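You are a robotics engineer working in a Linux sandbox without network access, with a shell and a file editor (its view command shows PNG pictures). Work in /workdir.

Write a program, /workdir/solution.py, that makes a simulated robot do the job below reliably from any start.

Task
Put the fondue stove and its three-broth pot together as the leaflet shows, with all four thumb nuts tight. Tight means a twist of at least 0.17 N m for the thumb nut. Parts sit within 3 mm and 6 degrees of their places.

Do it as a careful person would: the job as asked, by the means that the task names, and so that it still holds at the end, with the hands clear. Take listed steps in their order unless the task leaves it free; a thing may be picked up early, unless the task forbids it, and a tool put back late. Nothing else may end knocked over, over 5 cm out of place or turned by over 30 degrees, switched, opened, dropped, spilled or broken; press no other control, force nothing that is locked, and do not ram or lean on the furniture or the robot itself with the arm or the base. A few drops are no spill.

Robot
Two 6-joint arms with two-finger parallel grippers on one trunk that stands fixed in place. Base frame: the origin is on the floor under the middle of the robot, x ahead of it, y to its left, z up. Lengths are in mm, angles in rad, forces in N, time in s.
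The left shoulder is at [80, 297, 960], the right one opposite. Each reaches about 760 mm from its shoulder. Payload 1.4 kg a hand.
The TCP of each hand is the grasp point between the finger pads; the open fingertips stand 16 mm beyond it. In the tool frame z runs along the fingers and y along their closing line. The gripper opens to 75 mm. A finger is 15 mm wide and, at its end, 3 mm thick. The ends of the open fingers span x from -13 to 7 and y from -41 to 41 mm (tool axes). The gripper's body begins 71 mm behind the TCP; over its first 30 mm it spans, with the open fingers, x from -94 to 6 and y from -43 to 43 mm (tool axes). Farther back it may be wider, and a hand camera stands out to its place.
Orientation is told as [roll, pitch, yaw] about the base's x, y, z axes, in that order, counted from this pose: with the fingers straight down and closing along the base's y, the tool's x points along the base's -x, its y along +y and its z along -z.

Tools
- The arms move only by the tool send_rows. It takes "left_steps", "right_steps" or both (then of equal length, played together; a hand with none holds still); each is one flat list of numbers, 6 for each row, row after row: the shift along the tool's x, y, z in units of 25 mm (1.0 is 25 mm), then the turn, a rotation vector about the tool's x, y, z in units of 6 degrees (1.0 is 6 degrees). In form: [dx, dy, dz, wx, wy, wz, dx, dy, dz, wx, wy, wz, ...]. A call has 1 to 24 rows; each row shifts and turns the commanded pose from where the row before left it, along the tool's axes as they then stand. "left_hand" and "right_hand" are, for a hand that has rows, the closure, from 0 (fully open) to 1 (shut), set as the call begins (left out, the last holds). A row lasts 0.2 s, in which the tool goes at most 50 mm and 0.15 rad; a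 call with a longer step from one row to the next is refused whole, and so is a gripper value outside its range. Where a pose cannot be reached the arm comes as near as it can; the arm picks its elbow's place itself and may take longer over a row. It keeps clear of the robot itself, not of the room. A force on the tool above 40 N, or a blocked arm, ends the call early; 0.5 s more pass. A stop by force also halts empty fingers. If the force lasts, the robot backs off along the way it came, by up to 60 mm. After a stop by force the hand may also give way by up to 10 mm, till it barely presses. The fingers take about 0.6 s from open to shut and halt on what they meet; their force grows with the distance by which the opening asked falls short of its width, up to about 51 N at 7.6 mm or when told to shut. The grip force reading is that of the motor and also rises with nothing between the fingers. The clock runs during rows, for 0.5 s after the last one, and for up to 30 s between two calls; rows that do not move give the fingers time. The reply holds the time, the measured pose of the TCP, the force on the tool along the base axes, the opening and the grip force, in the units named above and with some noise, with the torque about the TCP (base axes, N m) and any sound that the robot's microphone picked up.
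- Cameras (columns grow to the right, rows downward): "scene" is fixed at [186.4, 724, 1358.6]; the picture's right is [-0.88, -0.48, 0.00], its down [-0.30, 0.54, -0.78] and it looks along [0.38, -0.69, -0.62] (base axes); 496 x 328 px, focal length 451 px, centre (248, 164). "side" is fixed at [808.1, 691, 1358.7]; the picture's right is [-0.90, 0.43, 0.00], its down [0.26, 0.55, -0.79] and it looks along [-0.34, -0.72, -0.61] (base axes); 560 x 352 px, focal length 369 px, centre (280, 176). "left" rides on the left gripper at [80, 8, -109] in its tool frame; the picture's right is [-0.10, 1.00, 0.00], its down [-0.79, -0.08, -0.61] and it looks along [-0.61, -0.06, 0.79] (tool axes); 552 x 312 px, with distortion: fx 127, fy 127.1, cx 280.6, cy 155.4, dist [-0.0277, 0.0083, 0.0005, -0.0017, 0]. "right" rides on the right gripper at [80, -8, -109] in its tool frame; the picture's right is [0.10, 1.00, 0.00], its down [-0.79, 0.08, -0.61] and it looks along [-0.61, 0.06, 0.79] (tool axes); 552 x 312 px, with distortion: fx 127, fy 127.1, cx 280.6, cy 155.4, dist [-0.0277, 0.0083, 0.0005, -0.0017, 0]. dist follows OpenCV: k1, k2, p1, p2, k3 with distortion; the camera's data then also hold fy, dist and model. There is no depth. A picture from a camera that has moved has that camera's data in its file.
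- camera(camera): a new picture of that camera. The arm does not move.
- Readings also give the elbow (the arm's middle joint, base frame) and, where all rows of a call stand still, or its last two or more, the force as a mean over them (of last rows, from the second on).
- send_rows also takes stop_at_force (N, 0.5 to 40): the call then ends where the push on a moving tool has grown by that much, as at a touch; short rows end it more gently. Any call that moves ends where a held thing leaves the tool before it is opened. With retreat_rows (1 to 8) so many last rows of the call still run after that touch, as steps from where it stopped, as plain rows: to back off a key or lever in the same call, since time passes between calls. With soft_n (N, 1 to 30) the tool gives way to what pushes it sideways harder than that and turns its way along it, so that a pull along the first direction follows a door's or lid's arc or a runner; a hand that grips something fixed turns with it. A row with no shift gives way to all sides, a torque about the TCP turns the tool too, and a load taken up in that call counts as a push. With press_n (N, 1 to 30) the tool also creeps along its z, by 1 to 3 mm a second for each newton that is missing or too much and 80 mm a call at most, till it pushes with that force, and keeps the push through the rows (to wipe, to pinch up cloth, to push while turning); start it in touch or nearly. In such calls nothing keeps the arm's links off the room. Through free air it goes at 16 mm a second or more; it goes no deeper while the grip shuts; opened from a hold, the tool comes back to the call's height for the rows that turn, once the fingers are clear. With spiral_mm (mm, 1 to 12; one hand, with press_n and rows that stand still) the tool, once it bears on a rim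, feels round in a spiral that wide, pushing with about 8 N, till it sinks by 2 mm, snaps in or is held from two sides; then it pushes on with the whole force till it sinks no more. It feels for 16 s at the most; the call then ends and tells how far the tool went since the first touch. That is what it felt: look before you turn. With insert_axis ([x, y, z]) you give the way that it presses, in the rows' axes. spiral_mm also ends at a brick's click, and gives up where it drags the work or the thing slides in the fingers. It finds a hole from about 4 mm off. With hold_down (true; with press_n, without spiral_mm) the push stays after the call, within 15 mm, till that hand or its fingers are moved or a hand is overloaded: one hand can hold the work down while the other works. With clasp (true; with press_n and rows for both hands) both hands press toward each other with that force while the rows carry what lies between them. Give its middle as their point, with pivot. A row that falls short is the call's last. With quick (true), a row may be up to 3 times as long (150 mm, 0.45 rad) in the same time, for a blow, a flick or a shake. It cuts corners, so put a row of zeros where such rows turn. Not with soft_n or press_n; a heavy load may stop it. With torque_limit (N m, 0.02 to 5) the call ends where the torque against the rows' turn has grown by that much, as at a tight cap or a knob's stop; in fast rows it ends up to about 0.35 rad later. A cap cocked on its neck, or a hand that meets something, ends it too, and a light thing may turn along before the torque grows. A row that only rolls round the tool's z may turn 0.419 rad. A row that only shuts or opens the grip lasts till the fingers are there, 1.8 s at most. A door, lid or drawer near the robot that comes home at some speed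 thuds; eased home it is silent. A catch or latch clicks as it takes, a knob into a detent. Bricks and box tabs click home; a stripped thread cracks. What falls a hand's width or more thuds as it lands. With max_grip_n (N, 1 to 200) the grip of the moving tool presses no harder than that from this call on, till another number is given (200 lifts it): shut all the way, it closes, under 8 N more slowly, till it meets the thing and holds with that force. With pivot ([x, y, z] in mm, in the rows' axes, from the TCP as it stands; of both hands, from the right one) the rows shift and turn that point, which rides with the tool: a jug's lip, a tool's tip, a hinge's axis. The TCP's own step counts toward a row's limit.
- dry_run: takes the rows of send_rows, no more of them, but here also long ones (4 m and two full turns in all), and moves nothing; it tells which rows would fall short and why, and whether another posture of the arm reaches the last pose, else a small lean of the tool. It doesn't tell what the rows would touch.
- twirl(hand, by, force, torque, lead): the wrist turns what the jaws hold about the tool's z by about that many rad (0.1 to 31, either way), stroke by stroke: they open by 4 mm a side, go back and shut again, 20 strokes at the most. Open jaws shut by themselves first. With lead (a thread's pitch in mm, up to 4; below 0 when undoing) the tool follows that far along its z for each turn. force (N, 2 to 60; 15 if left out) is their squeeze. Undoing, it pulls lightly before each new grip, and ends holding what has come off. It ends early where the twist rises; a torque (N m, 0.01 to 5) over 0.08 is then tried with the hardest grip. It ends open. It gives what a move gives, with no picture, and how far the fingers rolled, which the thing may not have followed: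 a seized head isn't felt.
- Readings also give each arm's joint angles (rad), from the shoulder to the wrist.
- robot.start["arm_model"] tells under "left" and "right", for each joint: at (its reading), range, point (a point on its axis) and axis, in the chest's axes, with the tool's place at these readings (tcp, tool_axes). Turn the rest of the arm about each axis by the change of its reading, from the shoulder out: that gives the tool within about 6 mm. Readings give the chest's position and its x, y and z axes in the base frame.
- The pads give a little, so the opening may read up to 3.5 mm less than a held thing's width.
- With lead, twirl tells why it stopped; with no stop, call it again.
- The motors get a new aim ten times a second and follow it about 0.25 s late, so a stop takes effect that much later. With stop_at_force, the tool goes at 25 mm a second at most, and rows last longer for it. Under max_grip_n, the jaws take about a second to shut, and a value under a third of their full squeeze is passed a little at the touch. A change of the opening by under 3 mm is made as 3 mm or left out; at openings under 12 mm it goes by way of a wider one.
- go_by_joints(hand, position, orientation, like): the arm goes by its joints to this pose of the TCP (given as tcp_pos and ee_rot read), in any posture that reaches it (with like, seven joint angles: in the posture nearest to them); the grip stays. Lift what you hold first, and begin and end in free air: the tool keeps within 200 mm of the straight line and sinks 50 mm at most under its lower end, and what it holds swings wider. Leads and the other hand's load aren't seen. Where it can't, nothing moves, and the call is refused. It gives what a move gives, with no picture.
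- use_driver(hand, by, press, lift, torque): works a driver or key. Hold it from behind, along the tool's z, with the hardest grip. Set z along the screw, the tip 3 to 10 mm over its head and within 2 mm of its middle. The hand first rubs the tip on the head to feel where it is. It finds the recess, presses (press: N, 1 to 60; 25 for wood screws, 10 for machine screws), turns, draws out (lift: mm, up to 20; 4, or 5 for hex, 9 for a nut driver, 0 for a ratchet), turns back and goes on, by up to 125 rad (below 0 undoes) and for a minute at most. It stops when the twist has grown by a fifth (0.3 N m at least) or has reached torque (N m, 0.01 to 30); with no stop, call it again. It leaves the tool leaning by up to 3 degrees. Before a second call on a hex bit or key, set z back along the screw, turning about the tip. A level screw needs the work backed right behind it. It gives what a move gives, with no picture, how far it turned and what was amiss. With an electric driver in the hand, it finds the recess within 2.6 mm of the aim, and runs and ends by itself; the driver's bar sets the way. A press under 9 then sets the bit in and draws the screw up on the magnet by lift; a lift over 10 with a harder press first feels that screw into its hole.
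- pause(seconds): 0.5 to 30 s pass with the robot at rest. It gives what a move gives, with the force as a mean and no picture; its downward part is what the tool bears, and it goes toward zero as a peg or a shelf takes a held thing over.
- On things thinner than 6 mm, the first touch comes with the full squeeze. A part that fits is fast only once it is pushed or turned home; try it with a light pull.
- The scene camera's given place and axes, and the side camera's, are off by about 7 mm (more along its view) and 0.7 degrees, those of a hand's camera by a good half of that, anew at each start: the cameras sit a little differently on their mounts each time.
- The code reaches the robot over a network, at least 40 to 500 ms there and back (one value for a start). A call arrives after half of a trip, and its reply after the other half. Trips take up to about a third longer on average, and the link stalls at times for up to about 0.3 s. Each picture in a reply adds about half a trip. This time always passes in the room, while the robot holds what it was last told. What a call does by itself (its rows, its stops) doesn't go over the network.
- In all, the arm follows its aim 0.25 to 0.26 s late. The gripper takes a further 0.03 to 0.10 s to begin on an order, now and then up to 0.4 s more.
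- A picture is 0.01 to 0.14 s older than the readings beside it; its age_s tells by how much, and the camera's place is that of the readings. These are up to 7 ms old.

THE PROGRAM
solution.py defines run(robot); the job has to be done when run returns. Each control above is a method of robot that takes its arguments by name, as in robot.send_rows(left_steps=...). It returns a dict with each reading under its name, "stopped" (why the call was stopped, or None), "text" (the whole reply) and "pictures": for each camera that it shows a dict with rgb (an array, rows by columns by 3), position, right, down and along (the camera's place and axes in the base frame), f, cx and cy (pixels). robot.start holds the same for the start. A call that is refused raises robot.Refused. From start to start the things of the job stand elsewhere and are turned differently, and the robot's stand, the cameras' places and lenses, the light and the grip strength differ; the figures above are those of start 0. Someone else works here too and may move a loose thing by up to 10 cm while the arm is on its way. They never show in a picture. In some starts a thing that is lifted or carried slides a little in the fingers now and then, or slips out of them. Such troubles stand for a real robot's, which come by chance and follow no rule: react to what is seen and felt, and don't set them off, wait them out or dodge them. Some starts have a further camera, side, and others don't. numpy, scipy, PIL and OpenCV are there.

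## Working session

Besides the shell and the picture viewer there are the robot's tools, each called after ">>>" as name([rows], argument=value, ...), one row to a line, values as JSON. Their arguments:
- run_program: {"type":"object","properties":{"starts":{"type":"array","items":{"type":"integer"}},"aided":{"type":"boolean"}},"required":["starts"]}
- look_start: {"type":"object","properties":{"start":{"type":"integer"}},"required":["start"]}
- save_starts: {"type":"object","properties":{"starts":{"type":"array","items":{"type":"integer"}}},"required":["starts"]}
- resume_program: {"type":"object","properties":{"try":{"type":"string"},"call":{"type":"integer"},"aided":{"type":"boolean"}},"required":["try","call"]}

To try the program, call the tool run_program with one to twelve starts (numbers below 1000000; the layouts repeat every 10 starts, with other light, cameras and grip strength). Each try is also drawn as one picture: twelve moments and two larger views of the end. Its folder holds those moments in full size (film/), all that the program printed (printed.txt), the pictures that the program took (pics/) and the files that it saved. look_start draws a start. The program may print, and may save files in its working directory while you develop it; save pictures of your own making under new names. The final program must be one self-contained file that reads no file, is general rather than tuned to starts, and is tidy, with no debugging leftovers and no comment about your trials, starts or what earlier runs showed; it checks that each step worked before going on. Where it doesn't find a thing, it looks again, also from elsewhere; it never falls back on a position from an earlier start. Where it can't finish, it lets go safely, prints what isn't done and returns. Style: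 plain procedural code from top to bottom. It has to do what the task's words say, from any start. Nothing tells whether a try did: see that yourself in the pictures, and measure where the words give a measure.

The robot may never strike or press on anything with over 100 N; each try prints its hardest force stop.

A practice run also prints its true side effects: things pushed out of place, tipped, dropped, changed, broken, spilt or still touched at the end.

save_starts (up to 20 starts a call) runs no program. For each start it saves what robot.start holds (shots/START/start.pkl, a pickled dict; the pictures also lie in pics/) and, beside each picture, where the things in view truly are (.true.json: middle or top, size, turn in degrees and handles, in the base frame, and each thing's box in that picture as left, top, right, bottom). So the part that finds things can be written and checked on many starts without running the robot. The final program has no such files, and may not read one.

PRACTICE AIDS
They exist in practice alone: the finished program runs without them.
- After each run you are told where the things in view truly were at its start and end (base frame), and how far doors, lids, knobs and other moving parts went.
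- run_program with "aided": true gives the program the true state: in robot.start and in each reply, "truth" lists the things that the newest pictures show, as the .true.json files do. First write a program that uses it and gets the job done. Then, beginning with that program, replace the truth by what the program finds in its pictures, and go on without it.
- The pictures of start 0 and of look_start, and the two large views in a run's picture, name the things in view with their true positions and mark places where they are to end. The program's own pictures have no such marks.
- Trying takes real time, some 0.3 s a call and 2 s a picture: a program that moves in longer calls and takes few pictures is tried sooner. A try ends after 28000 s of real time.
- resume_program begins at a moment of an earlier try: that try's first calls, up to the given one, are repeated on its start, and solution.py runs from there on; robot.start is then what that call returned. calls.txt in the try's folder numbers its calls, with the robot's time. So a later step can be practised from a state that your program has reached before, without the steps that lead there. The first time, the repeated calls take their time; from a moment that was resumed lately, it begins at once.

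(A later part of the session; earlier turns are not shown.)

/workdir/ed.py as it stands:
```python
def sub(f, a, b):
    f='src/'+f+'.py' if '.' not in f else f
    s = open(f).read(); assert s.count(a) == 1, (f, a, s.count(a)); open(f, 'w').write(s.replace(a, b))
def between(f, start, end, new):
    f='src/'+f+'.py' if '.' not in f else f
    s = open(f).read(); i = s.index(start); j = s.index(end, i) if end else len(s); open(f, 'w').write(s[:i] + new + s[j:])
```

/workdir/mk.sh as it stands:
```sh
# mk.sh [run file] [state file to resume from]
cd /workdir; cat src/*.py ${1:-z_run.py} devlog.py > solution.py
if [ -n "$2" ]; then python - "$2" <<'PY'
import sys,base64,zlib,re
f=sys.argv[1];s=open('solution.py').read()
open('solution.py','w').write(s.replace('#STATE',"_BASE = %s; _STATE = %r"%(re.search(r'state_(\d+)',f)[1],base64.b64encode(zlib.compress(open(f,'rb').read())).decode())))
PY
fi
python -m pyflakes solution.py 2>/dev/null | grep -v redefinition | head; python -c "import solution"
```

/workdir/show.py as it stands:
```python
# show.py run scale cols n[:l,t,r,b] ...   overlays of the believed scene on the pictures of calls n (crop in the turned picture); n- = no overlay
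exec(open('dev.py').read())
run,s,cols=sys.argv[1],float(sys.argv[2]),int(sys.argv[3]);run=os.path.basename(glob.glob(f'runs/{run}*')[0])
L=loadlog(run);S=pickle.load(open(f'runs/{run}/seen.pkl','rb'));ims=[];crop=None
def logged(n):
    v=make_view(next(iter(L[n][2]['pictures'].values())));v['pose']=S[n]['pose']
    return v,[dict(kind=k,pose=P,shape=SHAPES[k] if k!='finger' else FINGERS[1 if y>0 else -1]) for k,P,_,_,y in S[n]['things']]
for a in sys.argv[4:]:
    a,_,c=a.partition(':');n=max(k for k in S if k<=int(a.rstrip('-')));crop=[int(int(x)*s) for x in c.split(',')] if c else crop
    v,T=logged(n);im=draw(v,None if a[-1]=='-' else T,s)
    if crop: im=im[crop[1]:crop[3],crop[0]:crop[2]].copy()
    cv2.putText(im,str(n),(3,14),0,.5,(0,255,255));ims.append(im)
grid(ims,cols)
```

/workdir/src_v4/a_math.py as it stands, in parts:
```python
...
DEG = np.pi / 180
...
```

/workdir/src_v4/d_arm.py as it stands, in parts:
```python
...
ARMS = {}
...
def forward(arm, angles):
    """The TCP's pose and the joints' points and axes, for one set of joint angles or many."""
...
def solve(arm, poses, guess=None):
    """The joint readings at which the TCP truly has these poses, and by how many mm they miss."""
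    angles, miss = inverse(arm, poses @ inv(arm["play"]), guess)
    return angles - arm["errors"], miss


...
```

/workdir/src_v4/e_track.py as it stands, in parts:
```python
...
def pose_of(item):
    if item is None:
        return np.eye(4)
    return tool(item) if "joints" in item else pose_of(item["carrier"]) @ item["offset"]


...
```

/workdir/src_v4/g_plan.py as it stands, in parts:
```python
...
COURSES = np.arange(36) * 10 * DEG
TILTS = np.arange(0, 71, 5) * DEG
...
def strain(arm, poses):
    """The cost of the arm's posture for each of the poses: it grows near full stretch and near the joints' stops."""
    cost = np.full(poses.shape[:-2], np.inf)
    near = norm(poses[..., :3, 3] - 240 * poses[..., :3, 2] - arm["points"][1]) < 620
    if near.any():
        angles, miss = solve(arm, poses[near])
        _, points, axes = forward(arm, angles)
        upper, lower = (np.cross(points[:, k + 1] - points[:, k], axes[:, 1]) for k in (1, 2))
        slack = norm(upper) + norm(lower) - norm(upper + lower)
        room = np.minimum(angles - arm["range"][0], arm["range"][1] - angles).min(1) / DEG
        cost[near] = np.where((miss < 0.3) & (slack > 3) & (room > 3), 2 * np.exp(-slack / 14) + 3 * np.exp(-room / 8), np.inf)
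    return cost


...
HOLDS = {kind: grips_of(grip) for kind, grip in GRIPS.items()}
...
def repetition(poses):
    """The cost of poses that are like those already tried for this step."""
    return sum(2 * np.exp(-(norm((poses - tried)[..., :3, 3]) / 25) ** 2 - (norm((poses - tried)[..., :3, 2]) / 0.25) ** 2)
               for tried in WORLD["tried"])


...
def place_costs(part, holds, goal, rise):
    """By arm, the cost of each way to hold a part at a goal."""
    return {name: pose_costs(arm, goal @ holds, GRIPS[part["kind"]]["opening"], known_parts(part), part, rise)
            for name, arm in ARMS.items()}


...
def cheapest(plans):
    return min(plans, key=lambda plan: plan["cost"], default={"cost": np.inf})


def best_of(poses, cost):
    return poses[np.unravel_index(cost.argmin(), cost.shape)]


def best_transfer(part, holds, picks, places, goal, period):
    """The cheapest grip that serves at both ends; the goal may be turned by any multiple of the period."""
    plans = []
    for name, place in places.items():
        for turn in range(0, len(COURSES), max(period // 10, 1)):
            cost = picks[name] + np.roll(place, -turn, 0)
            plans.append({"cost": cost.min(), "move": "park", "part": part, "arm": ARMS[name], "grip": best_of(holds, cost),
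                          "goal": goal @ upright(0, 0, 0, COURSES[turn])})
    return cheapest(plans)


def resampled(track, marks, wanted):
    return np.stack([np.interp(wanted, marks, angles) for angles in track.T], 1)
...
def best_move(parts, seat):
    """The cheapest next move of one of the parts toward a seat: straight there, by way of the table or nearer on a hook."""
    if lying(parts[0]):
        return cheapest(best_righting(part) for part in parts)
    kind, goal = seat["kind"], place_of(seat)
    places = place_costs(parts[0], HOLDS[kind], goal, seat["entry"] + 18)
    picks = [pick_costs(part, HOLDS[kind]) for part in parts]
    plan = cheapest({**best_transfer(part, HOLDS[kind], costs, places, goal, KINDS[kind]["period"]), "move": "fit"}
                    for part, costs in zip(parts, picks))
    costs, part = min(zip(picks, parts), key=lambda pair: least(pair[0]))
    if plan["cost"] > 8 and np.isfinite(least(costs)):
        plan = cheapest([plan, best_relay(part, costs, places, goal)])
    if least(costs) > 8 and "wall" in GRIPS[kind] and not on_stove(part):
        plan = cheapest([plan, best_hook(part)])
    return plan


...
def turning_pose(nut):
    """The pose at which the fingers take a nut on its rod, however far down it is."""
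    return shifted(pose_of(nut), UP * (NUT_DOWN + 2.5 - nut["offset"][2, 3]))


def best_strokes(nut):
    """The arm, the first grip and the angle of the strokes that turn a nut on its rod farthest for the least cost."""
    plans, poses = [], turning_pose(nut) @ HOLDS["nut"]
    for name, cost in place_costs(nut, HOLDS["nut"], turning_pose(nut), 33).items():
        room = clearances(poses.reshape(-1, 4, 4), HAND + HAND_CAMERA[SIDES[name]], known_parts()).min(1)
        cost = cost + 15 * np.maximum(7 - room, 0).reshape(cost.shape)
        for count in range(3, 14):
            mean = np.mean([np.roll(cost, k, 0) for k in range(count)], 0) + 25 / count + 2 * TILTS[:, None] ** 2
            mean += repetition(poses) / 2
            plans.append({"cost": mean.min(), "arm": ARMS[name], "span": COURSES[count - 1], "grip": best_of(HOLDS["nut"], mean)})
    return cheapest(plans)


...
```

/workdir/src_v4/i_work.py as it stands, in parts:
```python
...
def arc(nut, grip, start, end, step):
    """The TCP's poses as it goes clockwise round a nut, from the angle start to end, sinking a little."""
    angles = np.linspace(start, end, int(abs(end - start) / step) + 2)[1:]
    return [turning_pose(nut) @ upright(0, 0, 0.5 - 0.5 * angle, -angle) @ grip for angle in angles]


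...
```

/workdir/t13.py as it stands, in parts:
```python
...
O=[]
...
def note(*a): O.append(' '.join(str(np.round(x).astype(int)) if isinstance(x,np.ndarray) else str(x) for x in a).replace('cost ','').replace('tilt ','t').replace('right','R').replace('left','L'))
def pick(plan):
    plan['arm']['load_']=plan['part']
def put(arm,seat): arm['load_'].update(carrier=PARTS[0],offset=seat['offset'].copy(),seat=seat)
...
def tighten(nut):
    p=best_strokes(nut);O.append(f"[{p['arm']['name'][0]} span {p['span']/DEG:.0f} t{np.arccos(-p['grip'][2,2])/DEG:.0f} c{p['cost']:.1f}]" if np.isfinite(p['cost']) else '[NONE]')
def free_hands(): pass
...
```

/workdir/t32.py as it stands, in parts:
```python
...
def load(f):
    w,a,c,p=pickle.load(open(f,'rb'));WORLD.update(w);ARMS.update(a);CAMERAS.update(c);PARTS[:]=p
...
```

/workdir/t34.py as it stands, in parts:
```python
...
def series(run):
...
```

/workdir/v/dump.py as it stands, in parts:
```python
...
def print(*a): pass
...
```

```bash
cd /workdir && cat t34.py | head -20; python t34.py 020_start43 left 58 73; python - <<'EOF'
import pickle,numpy as np
L=pickle.load(open('/workdir/runs/020_start43/log.pkl','rb'))
for n in list(range(58,74))+list(range(100,106)):
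    r=L[n][2]
    if 'left_tcp_pos' in r: print(n,L[n][0],r['left_tcp_pos'],r['left_ft_force'],r['left_moment'],np.degrees(r['left_joint angles']).round(1))
EOF
```

```text
# commanded vs measured joints in a run with exact resyncs: series(run) -> {arm: list of dict}
exec(open('dev.py').read())
def series(run):
    L=pickle.load(open(glob.glob(f'runs/{run}*/log.pkl')[0],'rb'));st=L[0][2];out={a:[] for a in SIDES};WORLD.clear()
    for a in SIDES: ARMS[a]=make_arm(st,a)
    take_readings(st);told={a:None for a in SIDES};t=0
    mount={a:inv(forward(ARMS[a],ARMS[a]['angles'])[0])@frame(st['pictures'][a]['position'],squared([st['pictures'][a][k] for k in('right','down','along')])) for a in SIDES}
    for n,(name,k,r) in enumerate(L[1:],1):
        if name=='camera':
            a=k['camera'];p=r['pictures'][a];P=frame(p['position'],squared([p['right'],p['down'],p['along']]))@inv(mount[a])
            if told[a] is not None: q=inverse(ARMS[a],P,ARMS[a]['angles'])[0];out[a].append(dict(n=n,kind='cam',q=q,c=inverse(ARMS[a],told[a],q)[0],t=t,rows=0))
            continue
        take_readings(r);t=r['t']
        for a in SIDES:
            kind='idle';rows=0
            if name=='go_by_joints' and k['hand']==a: told[a]=frame(k['position'],Rotation.from_euler('xyz',k['orientation']).as_matrix()@FINGERS_DOWN);kind='sync'
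            elif a+'_steps' in k:
                kind='rows';R=np.reshape(k[a+'_steps'],(-1,6));rows=len(R)
                for row in R:
                    if told[a] is not None: told[a]=told[a]@frame(row[:3]*25,rot(row[3:]*6*DEG))
58 cam 0 131.8 dc  0.00 -0.00  0.00 | dq -0.00 -0.02  0.06 -0.03 -0.04 -0.00 | lag  0.04 -0.05 -1.46  1.13 -0.37 -0.21
59 rows 24 138.8 dc 36.07 -20.13 16.85 | dq 36.28 -20.91 16.54  4.38  5.70  5.50 | lag -0.18  0.73 -1.15 -1.35  0.24  0.59
60 rows 5 140.7 dc  0.11 22.85 -20.68 | dq -0.05 23.26 -20.63 -2.33 -0.08 -0.04 | lag -0.01  0.32 -1.20 -1.00  0.41  0.70
61 cam 0 140.7 dc  0.00 -0.00  0.00 | dq  0.04 -0.19  0.47 -0.88  0.07  0.03 | lag -0.05  0.51 -1.67 -0.12  0.33  0.67
62 rows 2 143.4 dc  0.25 -0.06  0.84 | dq  0.25  0.23 -0.42 -0.47  0.38  0.60 | lag -0.05  0.23 -0.41 -1.14  0.16  0.55
63 cam 0 143.4 dc  0.00 -0.00  0.00 | dq  0.00 -0.03  0.36 -0.34 -0.06 -0.05 | lag -0.06  0.25 -0.78 -0.80  0.22  0.59
64 rows 2 146.1 dc  0.15 -0.80  0.81 | dq  0.10 -0.02 -0.09  0.00 -0.08  0.05 | lag -0.01 -0.54  0.13 -1.52 -0.63 -0.02
65 rows 2 147.4 dc  0.05  0.81 -0.03 | dq  0.14 -0.00  0.52 -0.45 -0.06 -0.06 | lag -0.10  0.28 -0.42 -1.07 -0.57  0.04
66 rows 2 148.6 dc -0.06  0.29 -0.23 | dq -0.09  0.02  0.27 -0.29 -0.07 -0.06 | lag -0.06  0.55 -0.92 -0.78 -0.49  0.10
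67 rows 2 149.8 dc -0.00  0.34 -0.31 | dq  0.01  0.00  0.27 -0.45 -0.01  0.03 | lag -0.08  0.89 -1.50 -0.34 -0.48  0.07
68 rows 2 151.3 dc -0.01  0.27 -0.18 | dq -0.04  0.52 -0.64 -0.01  0.07 -0.01 | lag -0.05  0.64 -1.04 -0.33 -0.56  0.08
69 rows 2 152.6 dc  0.03  0.02  0.18 | dq -0.03 -0.07  0.46 -0.10 -0.02  0.02 | lag  0.00  0.72 -1.32 -0.23 -0.54  0.06
70 rows 2 153.8 dc  0.04  0.32 -0.28 | dq  0.02  0.26 -0.31  0.16  0.03 -0.00 | lag  0.03  0.78 -1.29 -0.39 -0.57  0.07
71 rows 2 155.2 dc -0.00  0.29 -0.22 | dq  0.07  0.71 -1.56 -0.14  0.05  0.06 | lag -0.04  0.36  0.05 -0.25 -0.62  0.01
72 cam 0 155.2 dc -0.00  0.00 -0.00 | dq -0.04  0.05  0.03 -0.04 -0.11 -0.07 | lag -0.00  0.32  0.02 -0.21 -0.51  0.08
59 send_rows [595.9, -44.8, 906.3] [-3.9, 2.7, -1.7] [0.07, -0.01, -0.02] [31.1 52.4  0.  58.1 18.9 82.2 -6.1]
60 send_rows [633.8, -67.2, 798.3] [3.2, -2.0, -1.7] [0.07, 0.03, 0.03] [31.1 75.5  0.  37.7 16.4 82.2 -6.1]
62 send_rows [635.9, -71.5, 801.2] [2.1, -0.7, -0.9] [0.1, 0.0, -0.03] [31.4 75.7  0.  37.5 15.1 82.6 -5.5]
64 send_rows [635.1, -72.9, 800.7] [6.4, -4.1, -2.7] [0.08, 0.0, 0.04] [31.5 75.5  0.  38.  14.8 82.4 -5.5]
65 send_rows [633.6, -74.1, 798.3] [1.4, -1.6, 0.4] [0.03, -0.01, 0.06] [31.6 75.6  0.  38.2 14.5 82.4 -5.6]
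66 send_rows [633.9, -73.2, 796.9] [-2.7, 1.5, -0.4] [0.08, 0.02, 0.02] [31.6 75.7  0.  38.4 14.3 82.4 -5.6]
67 send_rows [634.1, -73.5, 796.2] [1.4, -0.3, 0.3] [0.05, 0.01, 0.01] [31.6 75.7  0.  38.6 13.9 82.4 -5.6]
68 send_rows [635.4, -73.5, 794.7] [1.3, -1.8, 0.9] [0.08, 0.04, 0.04] [31.5 76.2  0.  38.2 13.8 82.4 -5.6]
69 send_rows [634.4, -72.6, 792.5] [-4.9, 2.4, -0.1] [0.06, -0.02, 0.03] [31.5 76.1  0.  38.6 13.7 82.4 -5.6]
70 send_rows [634.3, -72.7, 791.2] [-5.6, 4.1, 0.0] [0.05, 0.05, 0.01] [31.5 76.3  0.  38.4 13.7 82.4 -5.6]
71 send_rows [637.8, -75.7, 794.5] [0.3, -0.6, 0.1] [0.03, -0.07, 0.02] [31.6 77.   0.  36.9 13.6 82.4 -5.6]
73 send_rows [627.4, -71.5, 787.3] [9.7, -0.1, 0.6] [-0.07, 0.08, 0.14] [32.1 70.8  0.  52.9  1.2 83.9 -5.5]
100 send_rows [637.1, -73.4, 800.6] [-5.7, 4.0, 0.5] [0.0, 0.01, 0.01] [31.4 77.8  0.  32.9 18.3 82.2 -5.8]
101 send_rows [634.5, -70.6, 799.0] [6.5, -3.5, -2.6] [0.04, 0.04, 0.04] [31.3 77.   0.  34.4 18.4 82.2 -5.8]
102 send_rows [633.6, -70.4, 793.9] [3.9, -2.7, -0.7] [0.08, 0.04, -0.02] [31.3 77.1  0.  35.4 17.3 82.3 -5.8]
103 send_rows [633.4, -70.9, 793.6] [-1.1, 0.7, -0.8] [0.04, 0.04, -0.02] [31.4 77.1  0.  35.5 17.1 82.3 -5.8]
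104 send_rows [634.3, -70.6, 792.1] [-5.8, 3.3, 0.5] [0.03, 0.03, 0.0] [31.3 77.3  0.  35.6 16.8 82.3 -5.8]
105 send_rows [639.6, -73.8, 795.3] [0.8, -0.3, -0.7] [0.03, -0.02, 0.03] [31.3 79.1  0.  31.7 17.7 82.2 -5.8]
```

```bash
cd /workdir && cat > t43.py <<'EOF'
# creep noise against elbow angle
exec(open('t34.py').read().split("if __name__")[0])
R=[]
for run in sorted(glob.glob(f'runs/{sys.argv[1]}*')):
    N=open(run+'/notes.txt').read().split('\n');spans=[];a=None
    for l in N:
        w=l.split()
        if len(w)>1 and w[1]=='above': a=int(w[0])
        if len(w)>1 and w[1]=='sunk': spans.append((a,int(w[0]),w[2]))
    S=series(run[5:])
    for name,arm in ARMS.items():
        s=S[name]
        for p,q in zip(s[:-1],s[1:]):
            sp=[x for x in spans if x[0]+1<q['n']<=min(x[0]+4,x[1])]
            if sp and q['kind']=='rows':
                P=[forward(arm,x)[0][:3,3] for x in(p['q'],q['q'],p['c'],q['c'])]
                R.append((q['q'][2]/DEG,*((P[1]-P[0])-(P[3]-P[2]))))
R=np.array(R)
for lo,hi in((0,35),(35,42),(42,50),(50,60),(60,75),(75,90),(90,180)):
    m=(R[:,0]>=lo)&(R[:,0]<hi)
    if m.any(): print(lo,hi,m.sum(),'rms',np.sqrt((R[m,1:]**2).mean(0)),'max',abs(R[m,1:]).max(0))
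EOF
python t43.py 020; python t34.py 020_start43 left 597 606;  python t34.py 020_start43 left 636 656; python - <<'EOF'
import pickle,numpy as np
L=pickle.load(open('/workdir/runs/020_start43/log.pkl','rb'))
for n in list(range(600,607))+list(range(638,656)):
    r=L[n][2]
    if 'left_tcp_pos' in r: print(n,L[n][0],r['left_tcp_pos'],r['left_ft_force'],np.degrees(r['left_joint angles']).round(1),r['left_gripper_width'])
print(L[605][2]['text'][:400])
EOF
```

```text
0 35 7 rms [2.64 1.57 3.59] max [5.29 3.19 5.56]
35 42 11 rms [1.84 0.96 4.21] max [4.76 2.68 9.95]
42 50 8 rms [1.13 1.19 2.23] max [2.68 3.19 4.38]
50 60 14 rms [1.   0.77 1.45] max [2.26 1.71 4.41]
60 75 49 rms [0.88 0.68 1.24] max [2.78 2.05 4.01]
75 90 18 rms [0.87 0.69 1.14] max [2.13 2.07 2.06]
597 rows 9 1071.9 dc -12.07 23.76 -50.53 | dq -12.06 23.78 -51.43 31.45 -56.98 -25.18 | lag  0.01  0.35  0.78  5.22 -0.57 -1.63
598 rows 1 1073.2 dc  0.00 -0.02  0.03 | dq  0.01 -1.57  4.09  2.78 -0.48 -1.15 | lag -0.00  1.90 -3.27  2.42 -0.09 -0.48
599 rows 8 1075.6 dc 12.11 -23.80 50.51 | dq 12.08 -22.26 46.75 -34.30 56.85 26.15 | lag  0.03  0.37  0.50  0.28  1.08  0.78
600 rows 2 1077.0 dc  0.06  0.03  0.63 | dq  0.09 -0.00  1.41 -1.14  0.66  0.32 | lag  0.00  0.40 -0.29 -0.26  0.63  0.62
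601 rows 2 1078.3 dc -0.03  0.02 -0.56 | dq -0.06  0.00 -0.53  0.64 -0.17 -0.06 | lag  0.03  0.42 -0.31  0.70 -0.10 -0.29
602 rows 1 1079.6 dc  0.00 -0.00  0.00 | dq -0.04  0.02  0.02  0.03  0.50 -0.17 | lag  0.08  0.39 -0.34  0.67 -0.60 -0.12
603 rows 9 1082.3 dc -12.08 23.78 -50.54 | dq -12.11 22.49 -49.38 30.81 -57.28 -24.82 | lag  0.11  1.69 -1.50  6.25 -0.74 -1.85
604 rows 1 1083.5 dc -0.00  0.25 -0.52 | dq  0.12  2.05 -2.44  5.61 -0.57 -1.24 | lag -0.01 -0.11  0.41  0.91 -0.17 -0.61
606 sync 0 1087.4 dc  8.18 -20.63 36.38 | dq  8.21 -20.92 36.66 -6.68 31.84 18.95 | lag -0.03  0.18  0.13  1.11  0.94 -0.43
636 rows 2 1138.6 dc -0.02  0.03 -0.41 | dq -0.08  0.10 -0.94 -0.65  0.37  0.19 | lag -0.01  0.07  0.01  0.56  0.42  0.69
637 rows 2 1139.8 dc  0.04 -0.52  0.30 | dq  0.07 -0.17  0.45  0.30 -0.04 -0.09 | lag -0.03 -0.28 -0.13  0.96 -0.37 -0.18
638 rows 1 1141.1 dc  0.00  0.00 -0.00 | dq -0.07 -0.01  0.00  0.11 -0.24 -0.04 | lag  0.04 -0.26 -0.14  0.84 -0.13 -0.14
639 rows 7 1143.3 dc -9.28 16.10 -32.87 | dq -9.17 16.03 -36.19 21.41 -44.95 -22.31 | lag -0.07 -0.20  3.18  3.03  0.76 -1.32
600 send_rows [669.5, -33.8, 867.3] [0.9, -0.5, 0.5] [ 30.6  61.3   0.   66.  -18.5  98.6   2.7] 37.8
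601 send_rows [670.3, -33.9, 869.0] [-4.9, 2.3, 0.0] [ 30.5  61.3   0.   65.5 -17.9  98.4   2.7] 37.8
602 send_rows [671.0, -31.9, 868.5] [-4.9, 3.5, 2.8] [ 30.5  61.3   0.   65.6 -17.9  98.9   2.5] 24.2
603 send_rows [688.4, -27.8, 890.9] [1.6, -0.2, 6.1] [ 18.4  83.5   0.   16.8  12.6  41.6 -22.3] 23.6
604 send_rows [677.6, -26.4, 869.1] [1.7, 0.1, 0.6] [ 18.5  85.1   0.   15.3  17.7  41.  -23.6] 37.8
605 send_rows [632.3, -36.3, 839.1] [-4.7, 0.8, 7.5] [26.7 65.   0.  50.6 12.9 73.4 -5.2] 38.8
606 go_by_joints [634.7, -39.9, 844.8] [3.0, -2.5, 4.0] [26.7 65.   0.  50.5 11.7 72.8 -4.6] 38.4
638 send_rows [678.9, -29.4, 873.0] [-0.5, -0.3, -0.8] [29.2 63.4  0.  56.3 -6.3 95.6  2.4] 23.9
639 send_rows [691.5, -30.0, 900.6] [-3.8, 2.6, 8.7] [ 20.   79.1   0.   20.8  14.8  50.5 -19.9] 23.9
640 send_rows [689.9, -29.2, 894.0] [-3.2, 0.7, 0.5] [ 20.   80.1   0.   19.3  16.5  50.8 -20.3] 37.8
642 send_rows [682.0, -30.5, 877.9] [-0.2, 0.2, 1.7] [ 28.8  62.3   0.   61.7 -15.7  94.1   2.7] 37.8
643 send_rows [680.3, -30.1, 863.8] [-4.8, 2.0, 2.0] [ 29.2  63.5   0.   61.8 -15.9  95.6   2.7] 37.8
644 send_rows [682.0, -30.3, 863.3] [-4.3, 3.2, 1.2] [ 29.2  64.2   0.   60.  -14.1  95.9   2.7] 37.8
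645 send_rows [682.2, -30.6, 865.5] [0.0, 0.1, -1.1] [ 29.2  64.    0.   60.  -14.2  95.8   2.5] 37.8
646 send_rows [683.5, -31.2, 863.9] [1.3, -1.3, 0.4] [ 29.2  64.2   0.   62.3 -19.2  95.8   2.5] 37.8
647 send_rows [684.8, -31.4, 866.5] [-3.0, 1.3, 0.2] [ 29.2  64.2   0.   62.1 -19.4  96.    2.4] 53.6
648 send_rows [684.4, -31.4, 908.5] [3.4, -1.0, -1.2] [ 29.2  59.4   0.   65.  -21.3  96.    2.4] 53.6
649 send_rows [680.5, -30.2, 901.9] [-3.8, 2.8, 0.3] [ 29.4  59.2   0.   64.7 -18.5  96.1   1.9] 37.8
651 send_rows [677.0, -33.9, 866.2] [-5.0, 3.3, 1.8] [ 29.7  62.7   0.   65.1 -20.8  96.1   2.1] 37.8
652 send_rows [679.1, -30.7, 872.4] [5.2, -3.6, -2.2] [ 29.4  62.1   0.   65.3 -20.8  96.    2. ] 37.8
653 send_rows [678.5, -33.4, 874.9] [-0.4, 0.7, -1.4] [ 29.6  62.    0.   65.  -20.7  96.1   2. ] 37.8
654 send_rows [678.3, -31.0, 875.2] [2.1, -1.8, -1.4] [ 29.5  61.7   0.   65.2 -20.2  96.1   2. ] 37.8
655 send_rows [679.0, -30.1, 875.0] [0.9, -0.7, -0.4] [ 29.4  61.7   0.   65.2 -20.2  96.2   2. ] 37.8
t: 1086.3
left_tcp_pos: [632.3, -36.3, 839.1]
left_ee_rot: [-0.175, -0.92, -0.611]
left_ft_force: [-4.7, 0.8, 7.5]
left_moment: [0.08, 0.19, 0.34]
left_gripper_width: 38.8
left_grasp_force: 7.0
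left_joint angles: [0.466, 1.134, 0.0, 0.883, 0.225, 1.281, -0.091]
left_elbow: [292.0, 184.0, 1071.1]
right_tcp_pos: [283.0, -326.1, 1016.2]
right_ee_rot: [-0.014, -0.172, 0.033]
right_ft_force: [-0.5, -0.
```

```bash
cd /workdir && python - <<'EOF'
import pickle,numpy as np
L=pickle.load(open('/workdir/runs/020_start43/log.pkl','rb'))
for n in list(range(561,564))+list(range(580,587))+list(range(594,606))+list(range(631,641)):
    r=L[n][2]
    if 'left_tcp_pos' in r:
        T=r.get('truth',[]);nut=[t for t in T if t['name']=='thumb nut' and t['centre'][2]>800];ring=[t for t in T if 'ring' in t['name']]
        print(n,len(L[n][1].get('left_steps',[]))//6,np.round(r['left_tcp_pos']),np.round(r['left_ft_force']),np.degrees(r['left_joint angles'])[[1,3,4,5,6]].round(),round(r['left_gripper_width']),[(t['centre'],t.get('tilt')) for t in nut])
EOF
python show.py 020_start43 1 2 594 625 641 650
```

```text
561 5 [668. -31. 869.] [-4.  1.  1.] [ 61.  67. -18. 100.   4.] 39 [([674.0, -33.0, 860.0], 0)]
562 1 [667. -33. 869.] [-6.  3.  2.] [ 61.  67. -18. 100.   4.] 24 [([674.0, -33.0, 860.0], 0)]
563 9 [672. -24. 870.] [-6.  1.  0.] [ 76.  34.   7.  42. -22.] 24 [([676.0, -33.0, 860.0], 0)]
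580 1 [668. -30. 869.] [-1.  1.  2.] [ 61.  67. -18. 100.   3.] 24 [([679.0, -33.0, 860.0], 0)]
581 9 [673. -23. 870.] [-6.  2. -0.] [ 76.  33.   8.  42. -22.] 24 [([679.0, -34.0, 860.0], 0)]
582 1 [674. -23. 869.] [ 5. -1.  1.] [ 77.  33.   8.  42. -22.] 38 [([679.0, -34.0, 860.0], 0)]
584 8 [668. -36. 872.] [0. 1. 1.] [ 61.  66. -18.  99.   3.] 38 [([679.0, -34.0, 860.0], 0)]
585 1 [670. -33. 872.] [-6.  4.  1.] [ 61.  66. -18. 100.   3.] 24 [([679.0, -34.0, 860.0], 0)]
586 9 [680. -27. 885.] [-3.  2.  4.] [ 79.  26.  10.  40. -23.] 24 [([680.0, -34.0, 860.0], 0)]
595 8 [670. -35. 869.] [-4.  2.  1.] [ 61.  65. -17.  98.   3.] 38 [([681.0, -34.0, 859.0], 0)]
596 1 [671. -33. 868.] [-2.  2.  1.] [ 61.  65. -17.  99.   3.] 24 [([681.0, -34.0, 859.0], 0)]
597 9 [688. -28. 889.] [ 4. -2.  3.] [ 84.  17.  12.  41. -23.] 24 [([684.0, -34.0, 859.0], 0)]
598 1 [677. -25. 871.] [-2.  1.  1.] [ 84.  18.  17.  41. -24.] 38 [([682.0, -32.0, 859.0], 0)]
599 8 [672. -36. 874.] [0. 1. 1.] [ 61.  65. -18.  98.   2.] 38 [([682.0, -32.0, 859.0], 0)]
600 2 [670. -34. 867.] [ 1. -0.  0.] [ 61.  66. -19.  99.   3.] 38 [([682.0, -32.0, 859.0], 0)]
601 2 [670. -34. 869.] [-5.  2.  0.] [ 61.  65. -18.  98.   3.] 38 [([682.0, -32.0, 859.0], 0)]
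602 1 [671. -32. 868.] [-5.  4.  3.] [ 61.  66. -18.  99.   3.] 24 [([682.0, -32.0, 859.0], 0)]
603 9 [688. -28. 891.] [ 2. -0.  6.] [ 83.  17.  13.  42. -22.] 24 [([685.0, -32.0, 859.0], 0)]
604 1 [678. -26. 869.] [2. 0. 1.] [ 85.  15.  18.  41. -24.] 38 [([685.0, -32.0, 859.0], 0)]
605 8 [632. -36. 839.] [-5.  1.  8.] [65. 51. 13. 73. -5.] 39 [([685.0, -32.0, 859.0], 0)]
631 2 [678. -29. 872.] [ 5. -2. -1.] [63. 56. -6. 96.  3.] 38 [([685.0, -32.0, 859.0], 0)]
632 1 [678. -30. 872.] [ 7. -4. -0.] [63. 56. -6. 96.  3.] 24 [([685.0, -32.0, 859.0], 0)]
633 7 [690. -29. 896.] [-6.  3.  8.] [ 78.  23.  14.  51. -20.] 24 [([685.0, -32.0, 859.0], 0)]
634 1 [683. -24. 875.] [-4.  1.  1.] [ 80.  21.  19.  51. -21.] 38 [([685.0, -32.0, 859.0], 0)]
635 7 [676. -29. 867.] [ 4. -3. -0.] [63. 57. -6. 95.  2.] 38 [([685.0, -32.0, 859.0], 0)]
636 2 [681. -30. 876.] [-5.  3.  1.] [63. 56. -7. 96.  3.] 38 [([685.0, -32.0, 859.0], 0)]
637 2 [679. -30. 873.] [ 5. -2. -1.] [63. 56. -6. 96.  2.] 38 [([685.0, -32.0, 859.0], 0)]
638 1 [679. -29. 873.] [-0. -0. -1.] [63. 56. -6. 96.  2.] 24 [([685.0, -32.0, 859.0], 0)]
639 7 [692. -30. 901.] [-4.  3.  9.] [ 79.  21.  15.  50. -20.] 24 [([685.0, -32.0, 859.0], 0)]
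640 1 [690. -29. 894.] [-3.  1.  0.] [ 80.  19.  17.  51. -20.] 38 [([684.0, -31.0, 859.0], 0)]
```

View /workdir/v/m.png

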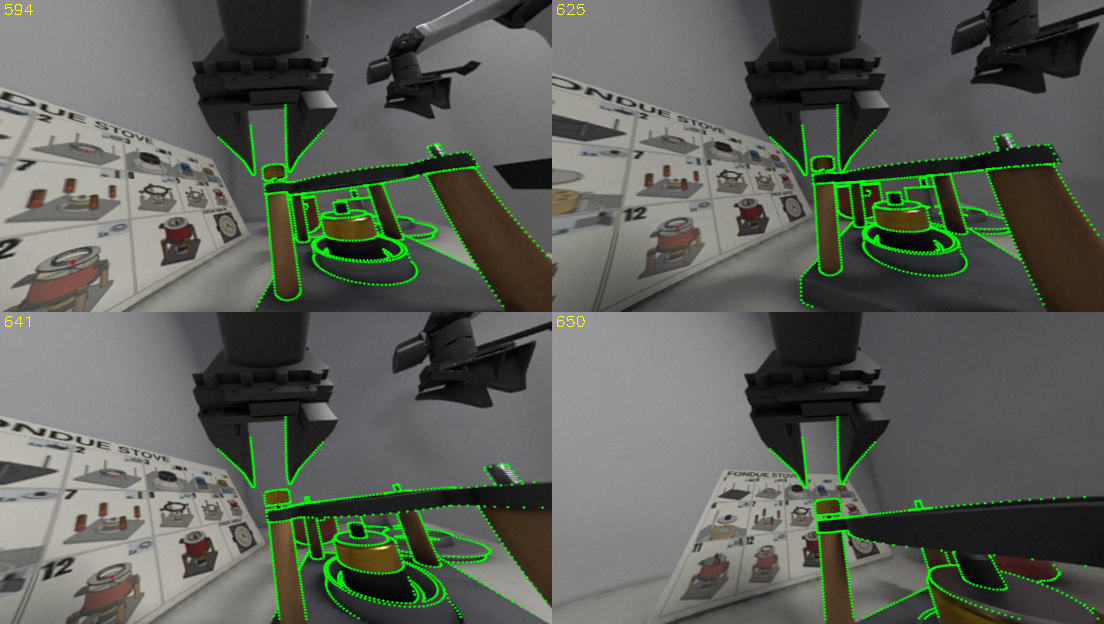

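```bash
cd /workdir && export OMP_NUM_THREADS=1 OPENBLAS_NUM_THREADS=1; python - <<'EOF'
exec(open('ed.py').read())
f='g_plan'
sub(f,'''(slack > 3) & (room > 3), 2 * np.exp(-slack / 14) + 3''','''(slack > 6) & (room > 3), 12 * np.exp(-slack / 16) + 3''')
sub(f,'''    places = place_costs(parts[0], HOLDS[kind], goal, seat["entry"] + 18)
''','''    places = {name: cost + strain(ARMS[name], goal @ HOLDS[kind])
              for name, cost in place_costs(parts[0], HOLDS[kind], goal, seat["entry"] + 18).items()}
''')
sub(f,'''            mean = np.mean([np.roll(cost, k, 0) for k in range(count)], 0) + 25 / count + 2 * TILTS[:, None] ** 2
            mean += repetition(poses) / 2
            plans.append({"cost": mean.min(), "arm": ARMS[name], "span": COURSES[count - 1], "grip": best_of(HOLDS["nut"], mean)})
''','''            worst = np.max([np.roll(cost, k, 0) for k in range(count)], 0) + 25 / count + 3 * TILTS[:, None] ** 4
            worst += repetition(poses) / 2
            plans.append({"cost": worst.min(), "arm": ARMS[name], "span": COURSES[count - 1], "grip": best_of(HOLDS["nut"], worst)})
''')
EOF
cat >> t13.py <<'EOF'
EOF
python - <<'EOF'
s=open('/workdir/t13.py').read()
s=s.replace("def pick(plan):\n","""def elbow(arm,P): return solve(arm,P)[0][2]/DEG
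def pick(plan):
    O[-1]+=' e%.0f/%.0f'%(elbow(plan['arm'],pose_of(plan['part'])@plan['grip']),elbow(plan['arm'],plan['goal']@plan['grip']))
""").replace('''c{p['cost']:.1f}]"''','''c{p['cost']:.1f} e{min(elbow(p['arm'],P) for P in arc(nut,p['grip'],0,p['span'],.1)+[turning_pose(nut)@p['grip']]):.0f}]"''')
open('/workdir/t13.py','w').write(s)
EOF
(python t13.py 1 2 3 > v/a.txt 2>&1 &) ; python t13.py 4 7 8 > v/b.txt 2>&1; sleep 5; cat v/a.txt v/b.txt | cut -c1-1100
```

```text
1 draw base 645 [601   0] [-42   0   0]| TROUBLE  | dis L 6.5 t45  e59/86| cup R 4.5 t40  e118/71| tin R 2.9 t40  e107/78| cov L 2.3 t40  e116/76| snu L 4.3 t45  e116/84| leg L 1.4 t55  e126/84| leg R 1.7 t60  e68/91| leg L 0.7 t35  e116/100| leg L 0.7 t50  e121/95| rin L 1.2 t45  e72/88| nut L 2.7 t45  e108/67| [l span 60 t45 c8.8 e55]| park nut [379  62] L 3.9 t20  e123/111| nut R 2.7 t45  e112/67| [r span 60 t45 c8.8 e55]| nut L 1.2 t30  e110/89| [l span 80 t30 c4.2 e76]| pot R 1.3 t45  e87/79| div R 1.2 t60  e117/90| gua R 1.6 t50  e134/80 20s
2 draw base 692 [651   0] [-30   0   0]| TROUBLE  | dis L 10.0 t50  e50/75| cup L 7.1 t45  e95/62| tin L 4.9 t45  e121/62| park cover [419   2] L 6.9 t20  e93/91| cov L 4.4 t45  e117/61| snu L 4.5 t50  e133/70| leg L 2.6 t65  e126/73| leg R 2.8 t65  e107/73| leg L 0.8 t45  e107/96| leg L 1.0 t55  e110/84| rin L 2.4 t50  e70/75| nut L 10.3 t50  e130/46| [l span 30 t65 c14.1 e63]| park nut [419 112] L 11.6 t20  e117/111| nut R 10.5 t50  e104/46| [r span 30 t65 c14.1 e63]| nut L 1.3 t40  e115/86| [l span 70 t40 c5.3 e69]| pot R 6.8 t55  e51/67| div R 1.7 t70  e114/84| gua R 3.2 t55  e90/68 31s
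4 draw base 657 [ 601 -100] [-30 -27   0]| TROUBLE  | park dish [452 188] L 7.8 t45  e60/120| dis R 4.9 t45  e70/90| cup R 4.4 t30  e111/76| tin R 2.5 t35  e122/86| cov R 1.9 t35  e103/86| park snuffer [402  18] L 5.1 t15  e90/91| snu R 3.2 t40  e114/92| leg R 1.6 t55  e91/80| leg R 1.0 t55  e83/93| leg L 0.8 t50  e129/93| leg L 2.2 t60  e135/70| rin L 4.8 t50  e68/61| nut R 2.7 t50  e101/71| [r span 40 t50 c8.9 e62]| nut R 3.5 t50  e58/77| [r span 60 t45 c7.1 e61]| nut L 1.5 t45  e128/84| [r span 100 t30 c4.8 e65]| pot R 1.4 t45  e78/90| div R 0.7 t55  e130/100| gua R 1.4 t45  e132/87 23s
7 draw base 661 [601 -50] [-36  21   0]| TROUBLE  | dis L 11.3 t50  e43/87| cup R 4.2 t40  e125/73| tin L 3.3 t45  e115/78| cov R 2.1 t40  e99/80| snu R 3.5 t40  e87/79| leg L 1.4 t60  e129/84| leg R 7.7 t65  e39/93| leg L 0.7 t40  e125/100| leg L 0.8 t55  e119/93| rin L 1.7 t45  e67/78| nut L 3.2 t50  e109/70| [l span 40 t50 c10.4 e62]| nut R 3.2 t50  e66/79| [r span 60 t45 c8.4 e60]| nut L 1.2 t35  e120/90| [l span 80 t35 c4.5 e75]| pot R 2.2 t50  e66/84| div R 0.9 t60  e114/95| gua R 1.5 t50  e125/83 16s
8 draw base 661 [601 -50] [-42   9   0]| TROUBLE  | park leg [519 186] L 11.3 t50  e81/110| hook dish [741 293] L 10.8 t60 | dis L 10.3 t50  e45/75| cup R 4.0 t35  e125/77| tin R 2.6 t40  e112/85| cov R 2.6 t40  e71/85| snu L 7.0 t40  e87/66| leg L 1.4 t60  e136/84| leg R 1.6 t60  e68/91| leg L 0.7 t40  e104/100| leg L 0.9 t55  e132/92| rin L 2.5 t50  e64/83| nut L 3.2 t50  e115/69| [l span 40 t50 c10.3 e63]| nut R 2.2 t45  e96/73| [r span 70 t45 c7.4 e57]| nut L 1.2 t35  e85/90| [l span 80 t35 c4.5 e75]| pot R 1.8 t50  e71/88| div R 0.8 t60  e122/100| gua R 1.5 t50  e124/87 40s
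```

```bash
cd /workdir && export OMP_NUM_THREADS=1 OPENBLAS_NUM_THREADS=1; python - <<'EOF'
exec(open('ed.py').read())
f='g_plan'
between(f,'''            worst = np.max(''','''    return cheapest(plans)


# ---------------------------------------------------------------- getting''','''            along = np.array([np.roll(cost, k, 0) for k in range(count)])
            total = (along.mean(0) + along.max(0)) / 2 + 35 / count + 3 * TILTS[:, None] ** 4 + repetition(poses) / 2
            plans.append({"cost": total.min(), "arm": ARMS[name], "span": COURSES[count - 1], "grip": best_of(HOLDS["nut"], total)})
''')
EOF
(python t13.py 0 2 3 > v/a.txt 2>&1 &) ; python t13.py 5 3 9 > v/b.txt 2>&1; sleep 5; cat v/a.txt v/b.txt | grep -o "^[0-9] \|\[[lr] span[^]]*\]\|park [a-z]*\|hook [a-z]*\|dis [LR][^|]*" | tr '\n' ' '; bash mk.sh; rm -rf src_v4; cp -r src src_v4
```

```text
grep: (standard input): binary file matches
```

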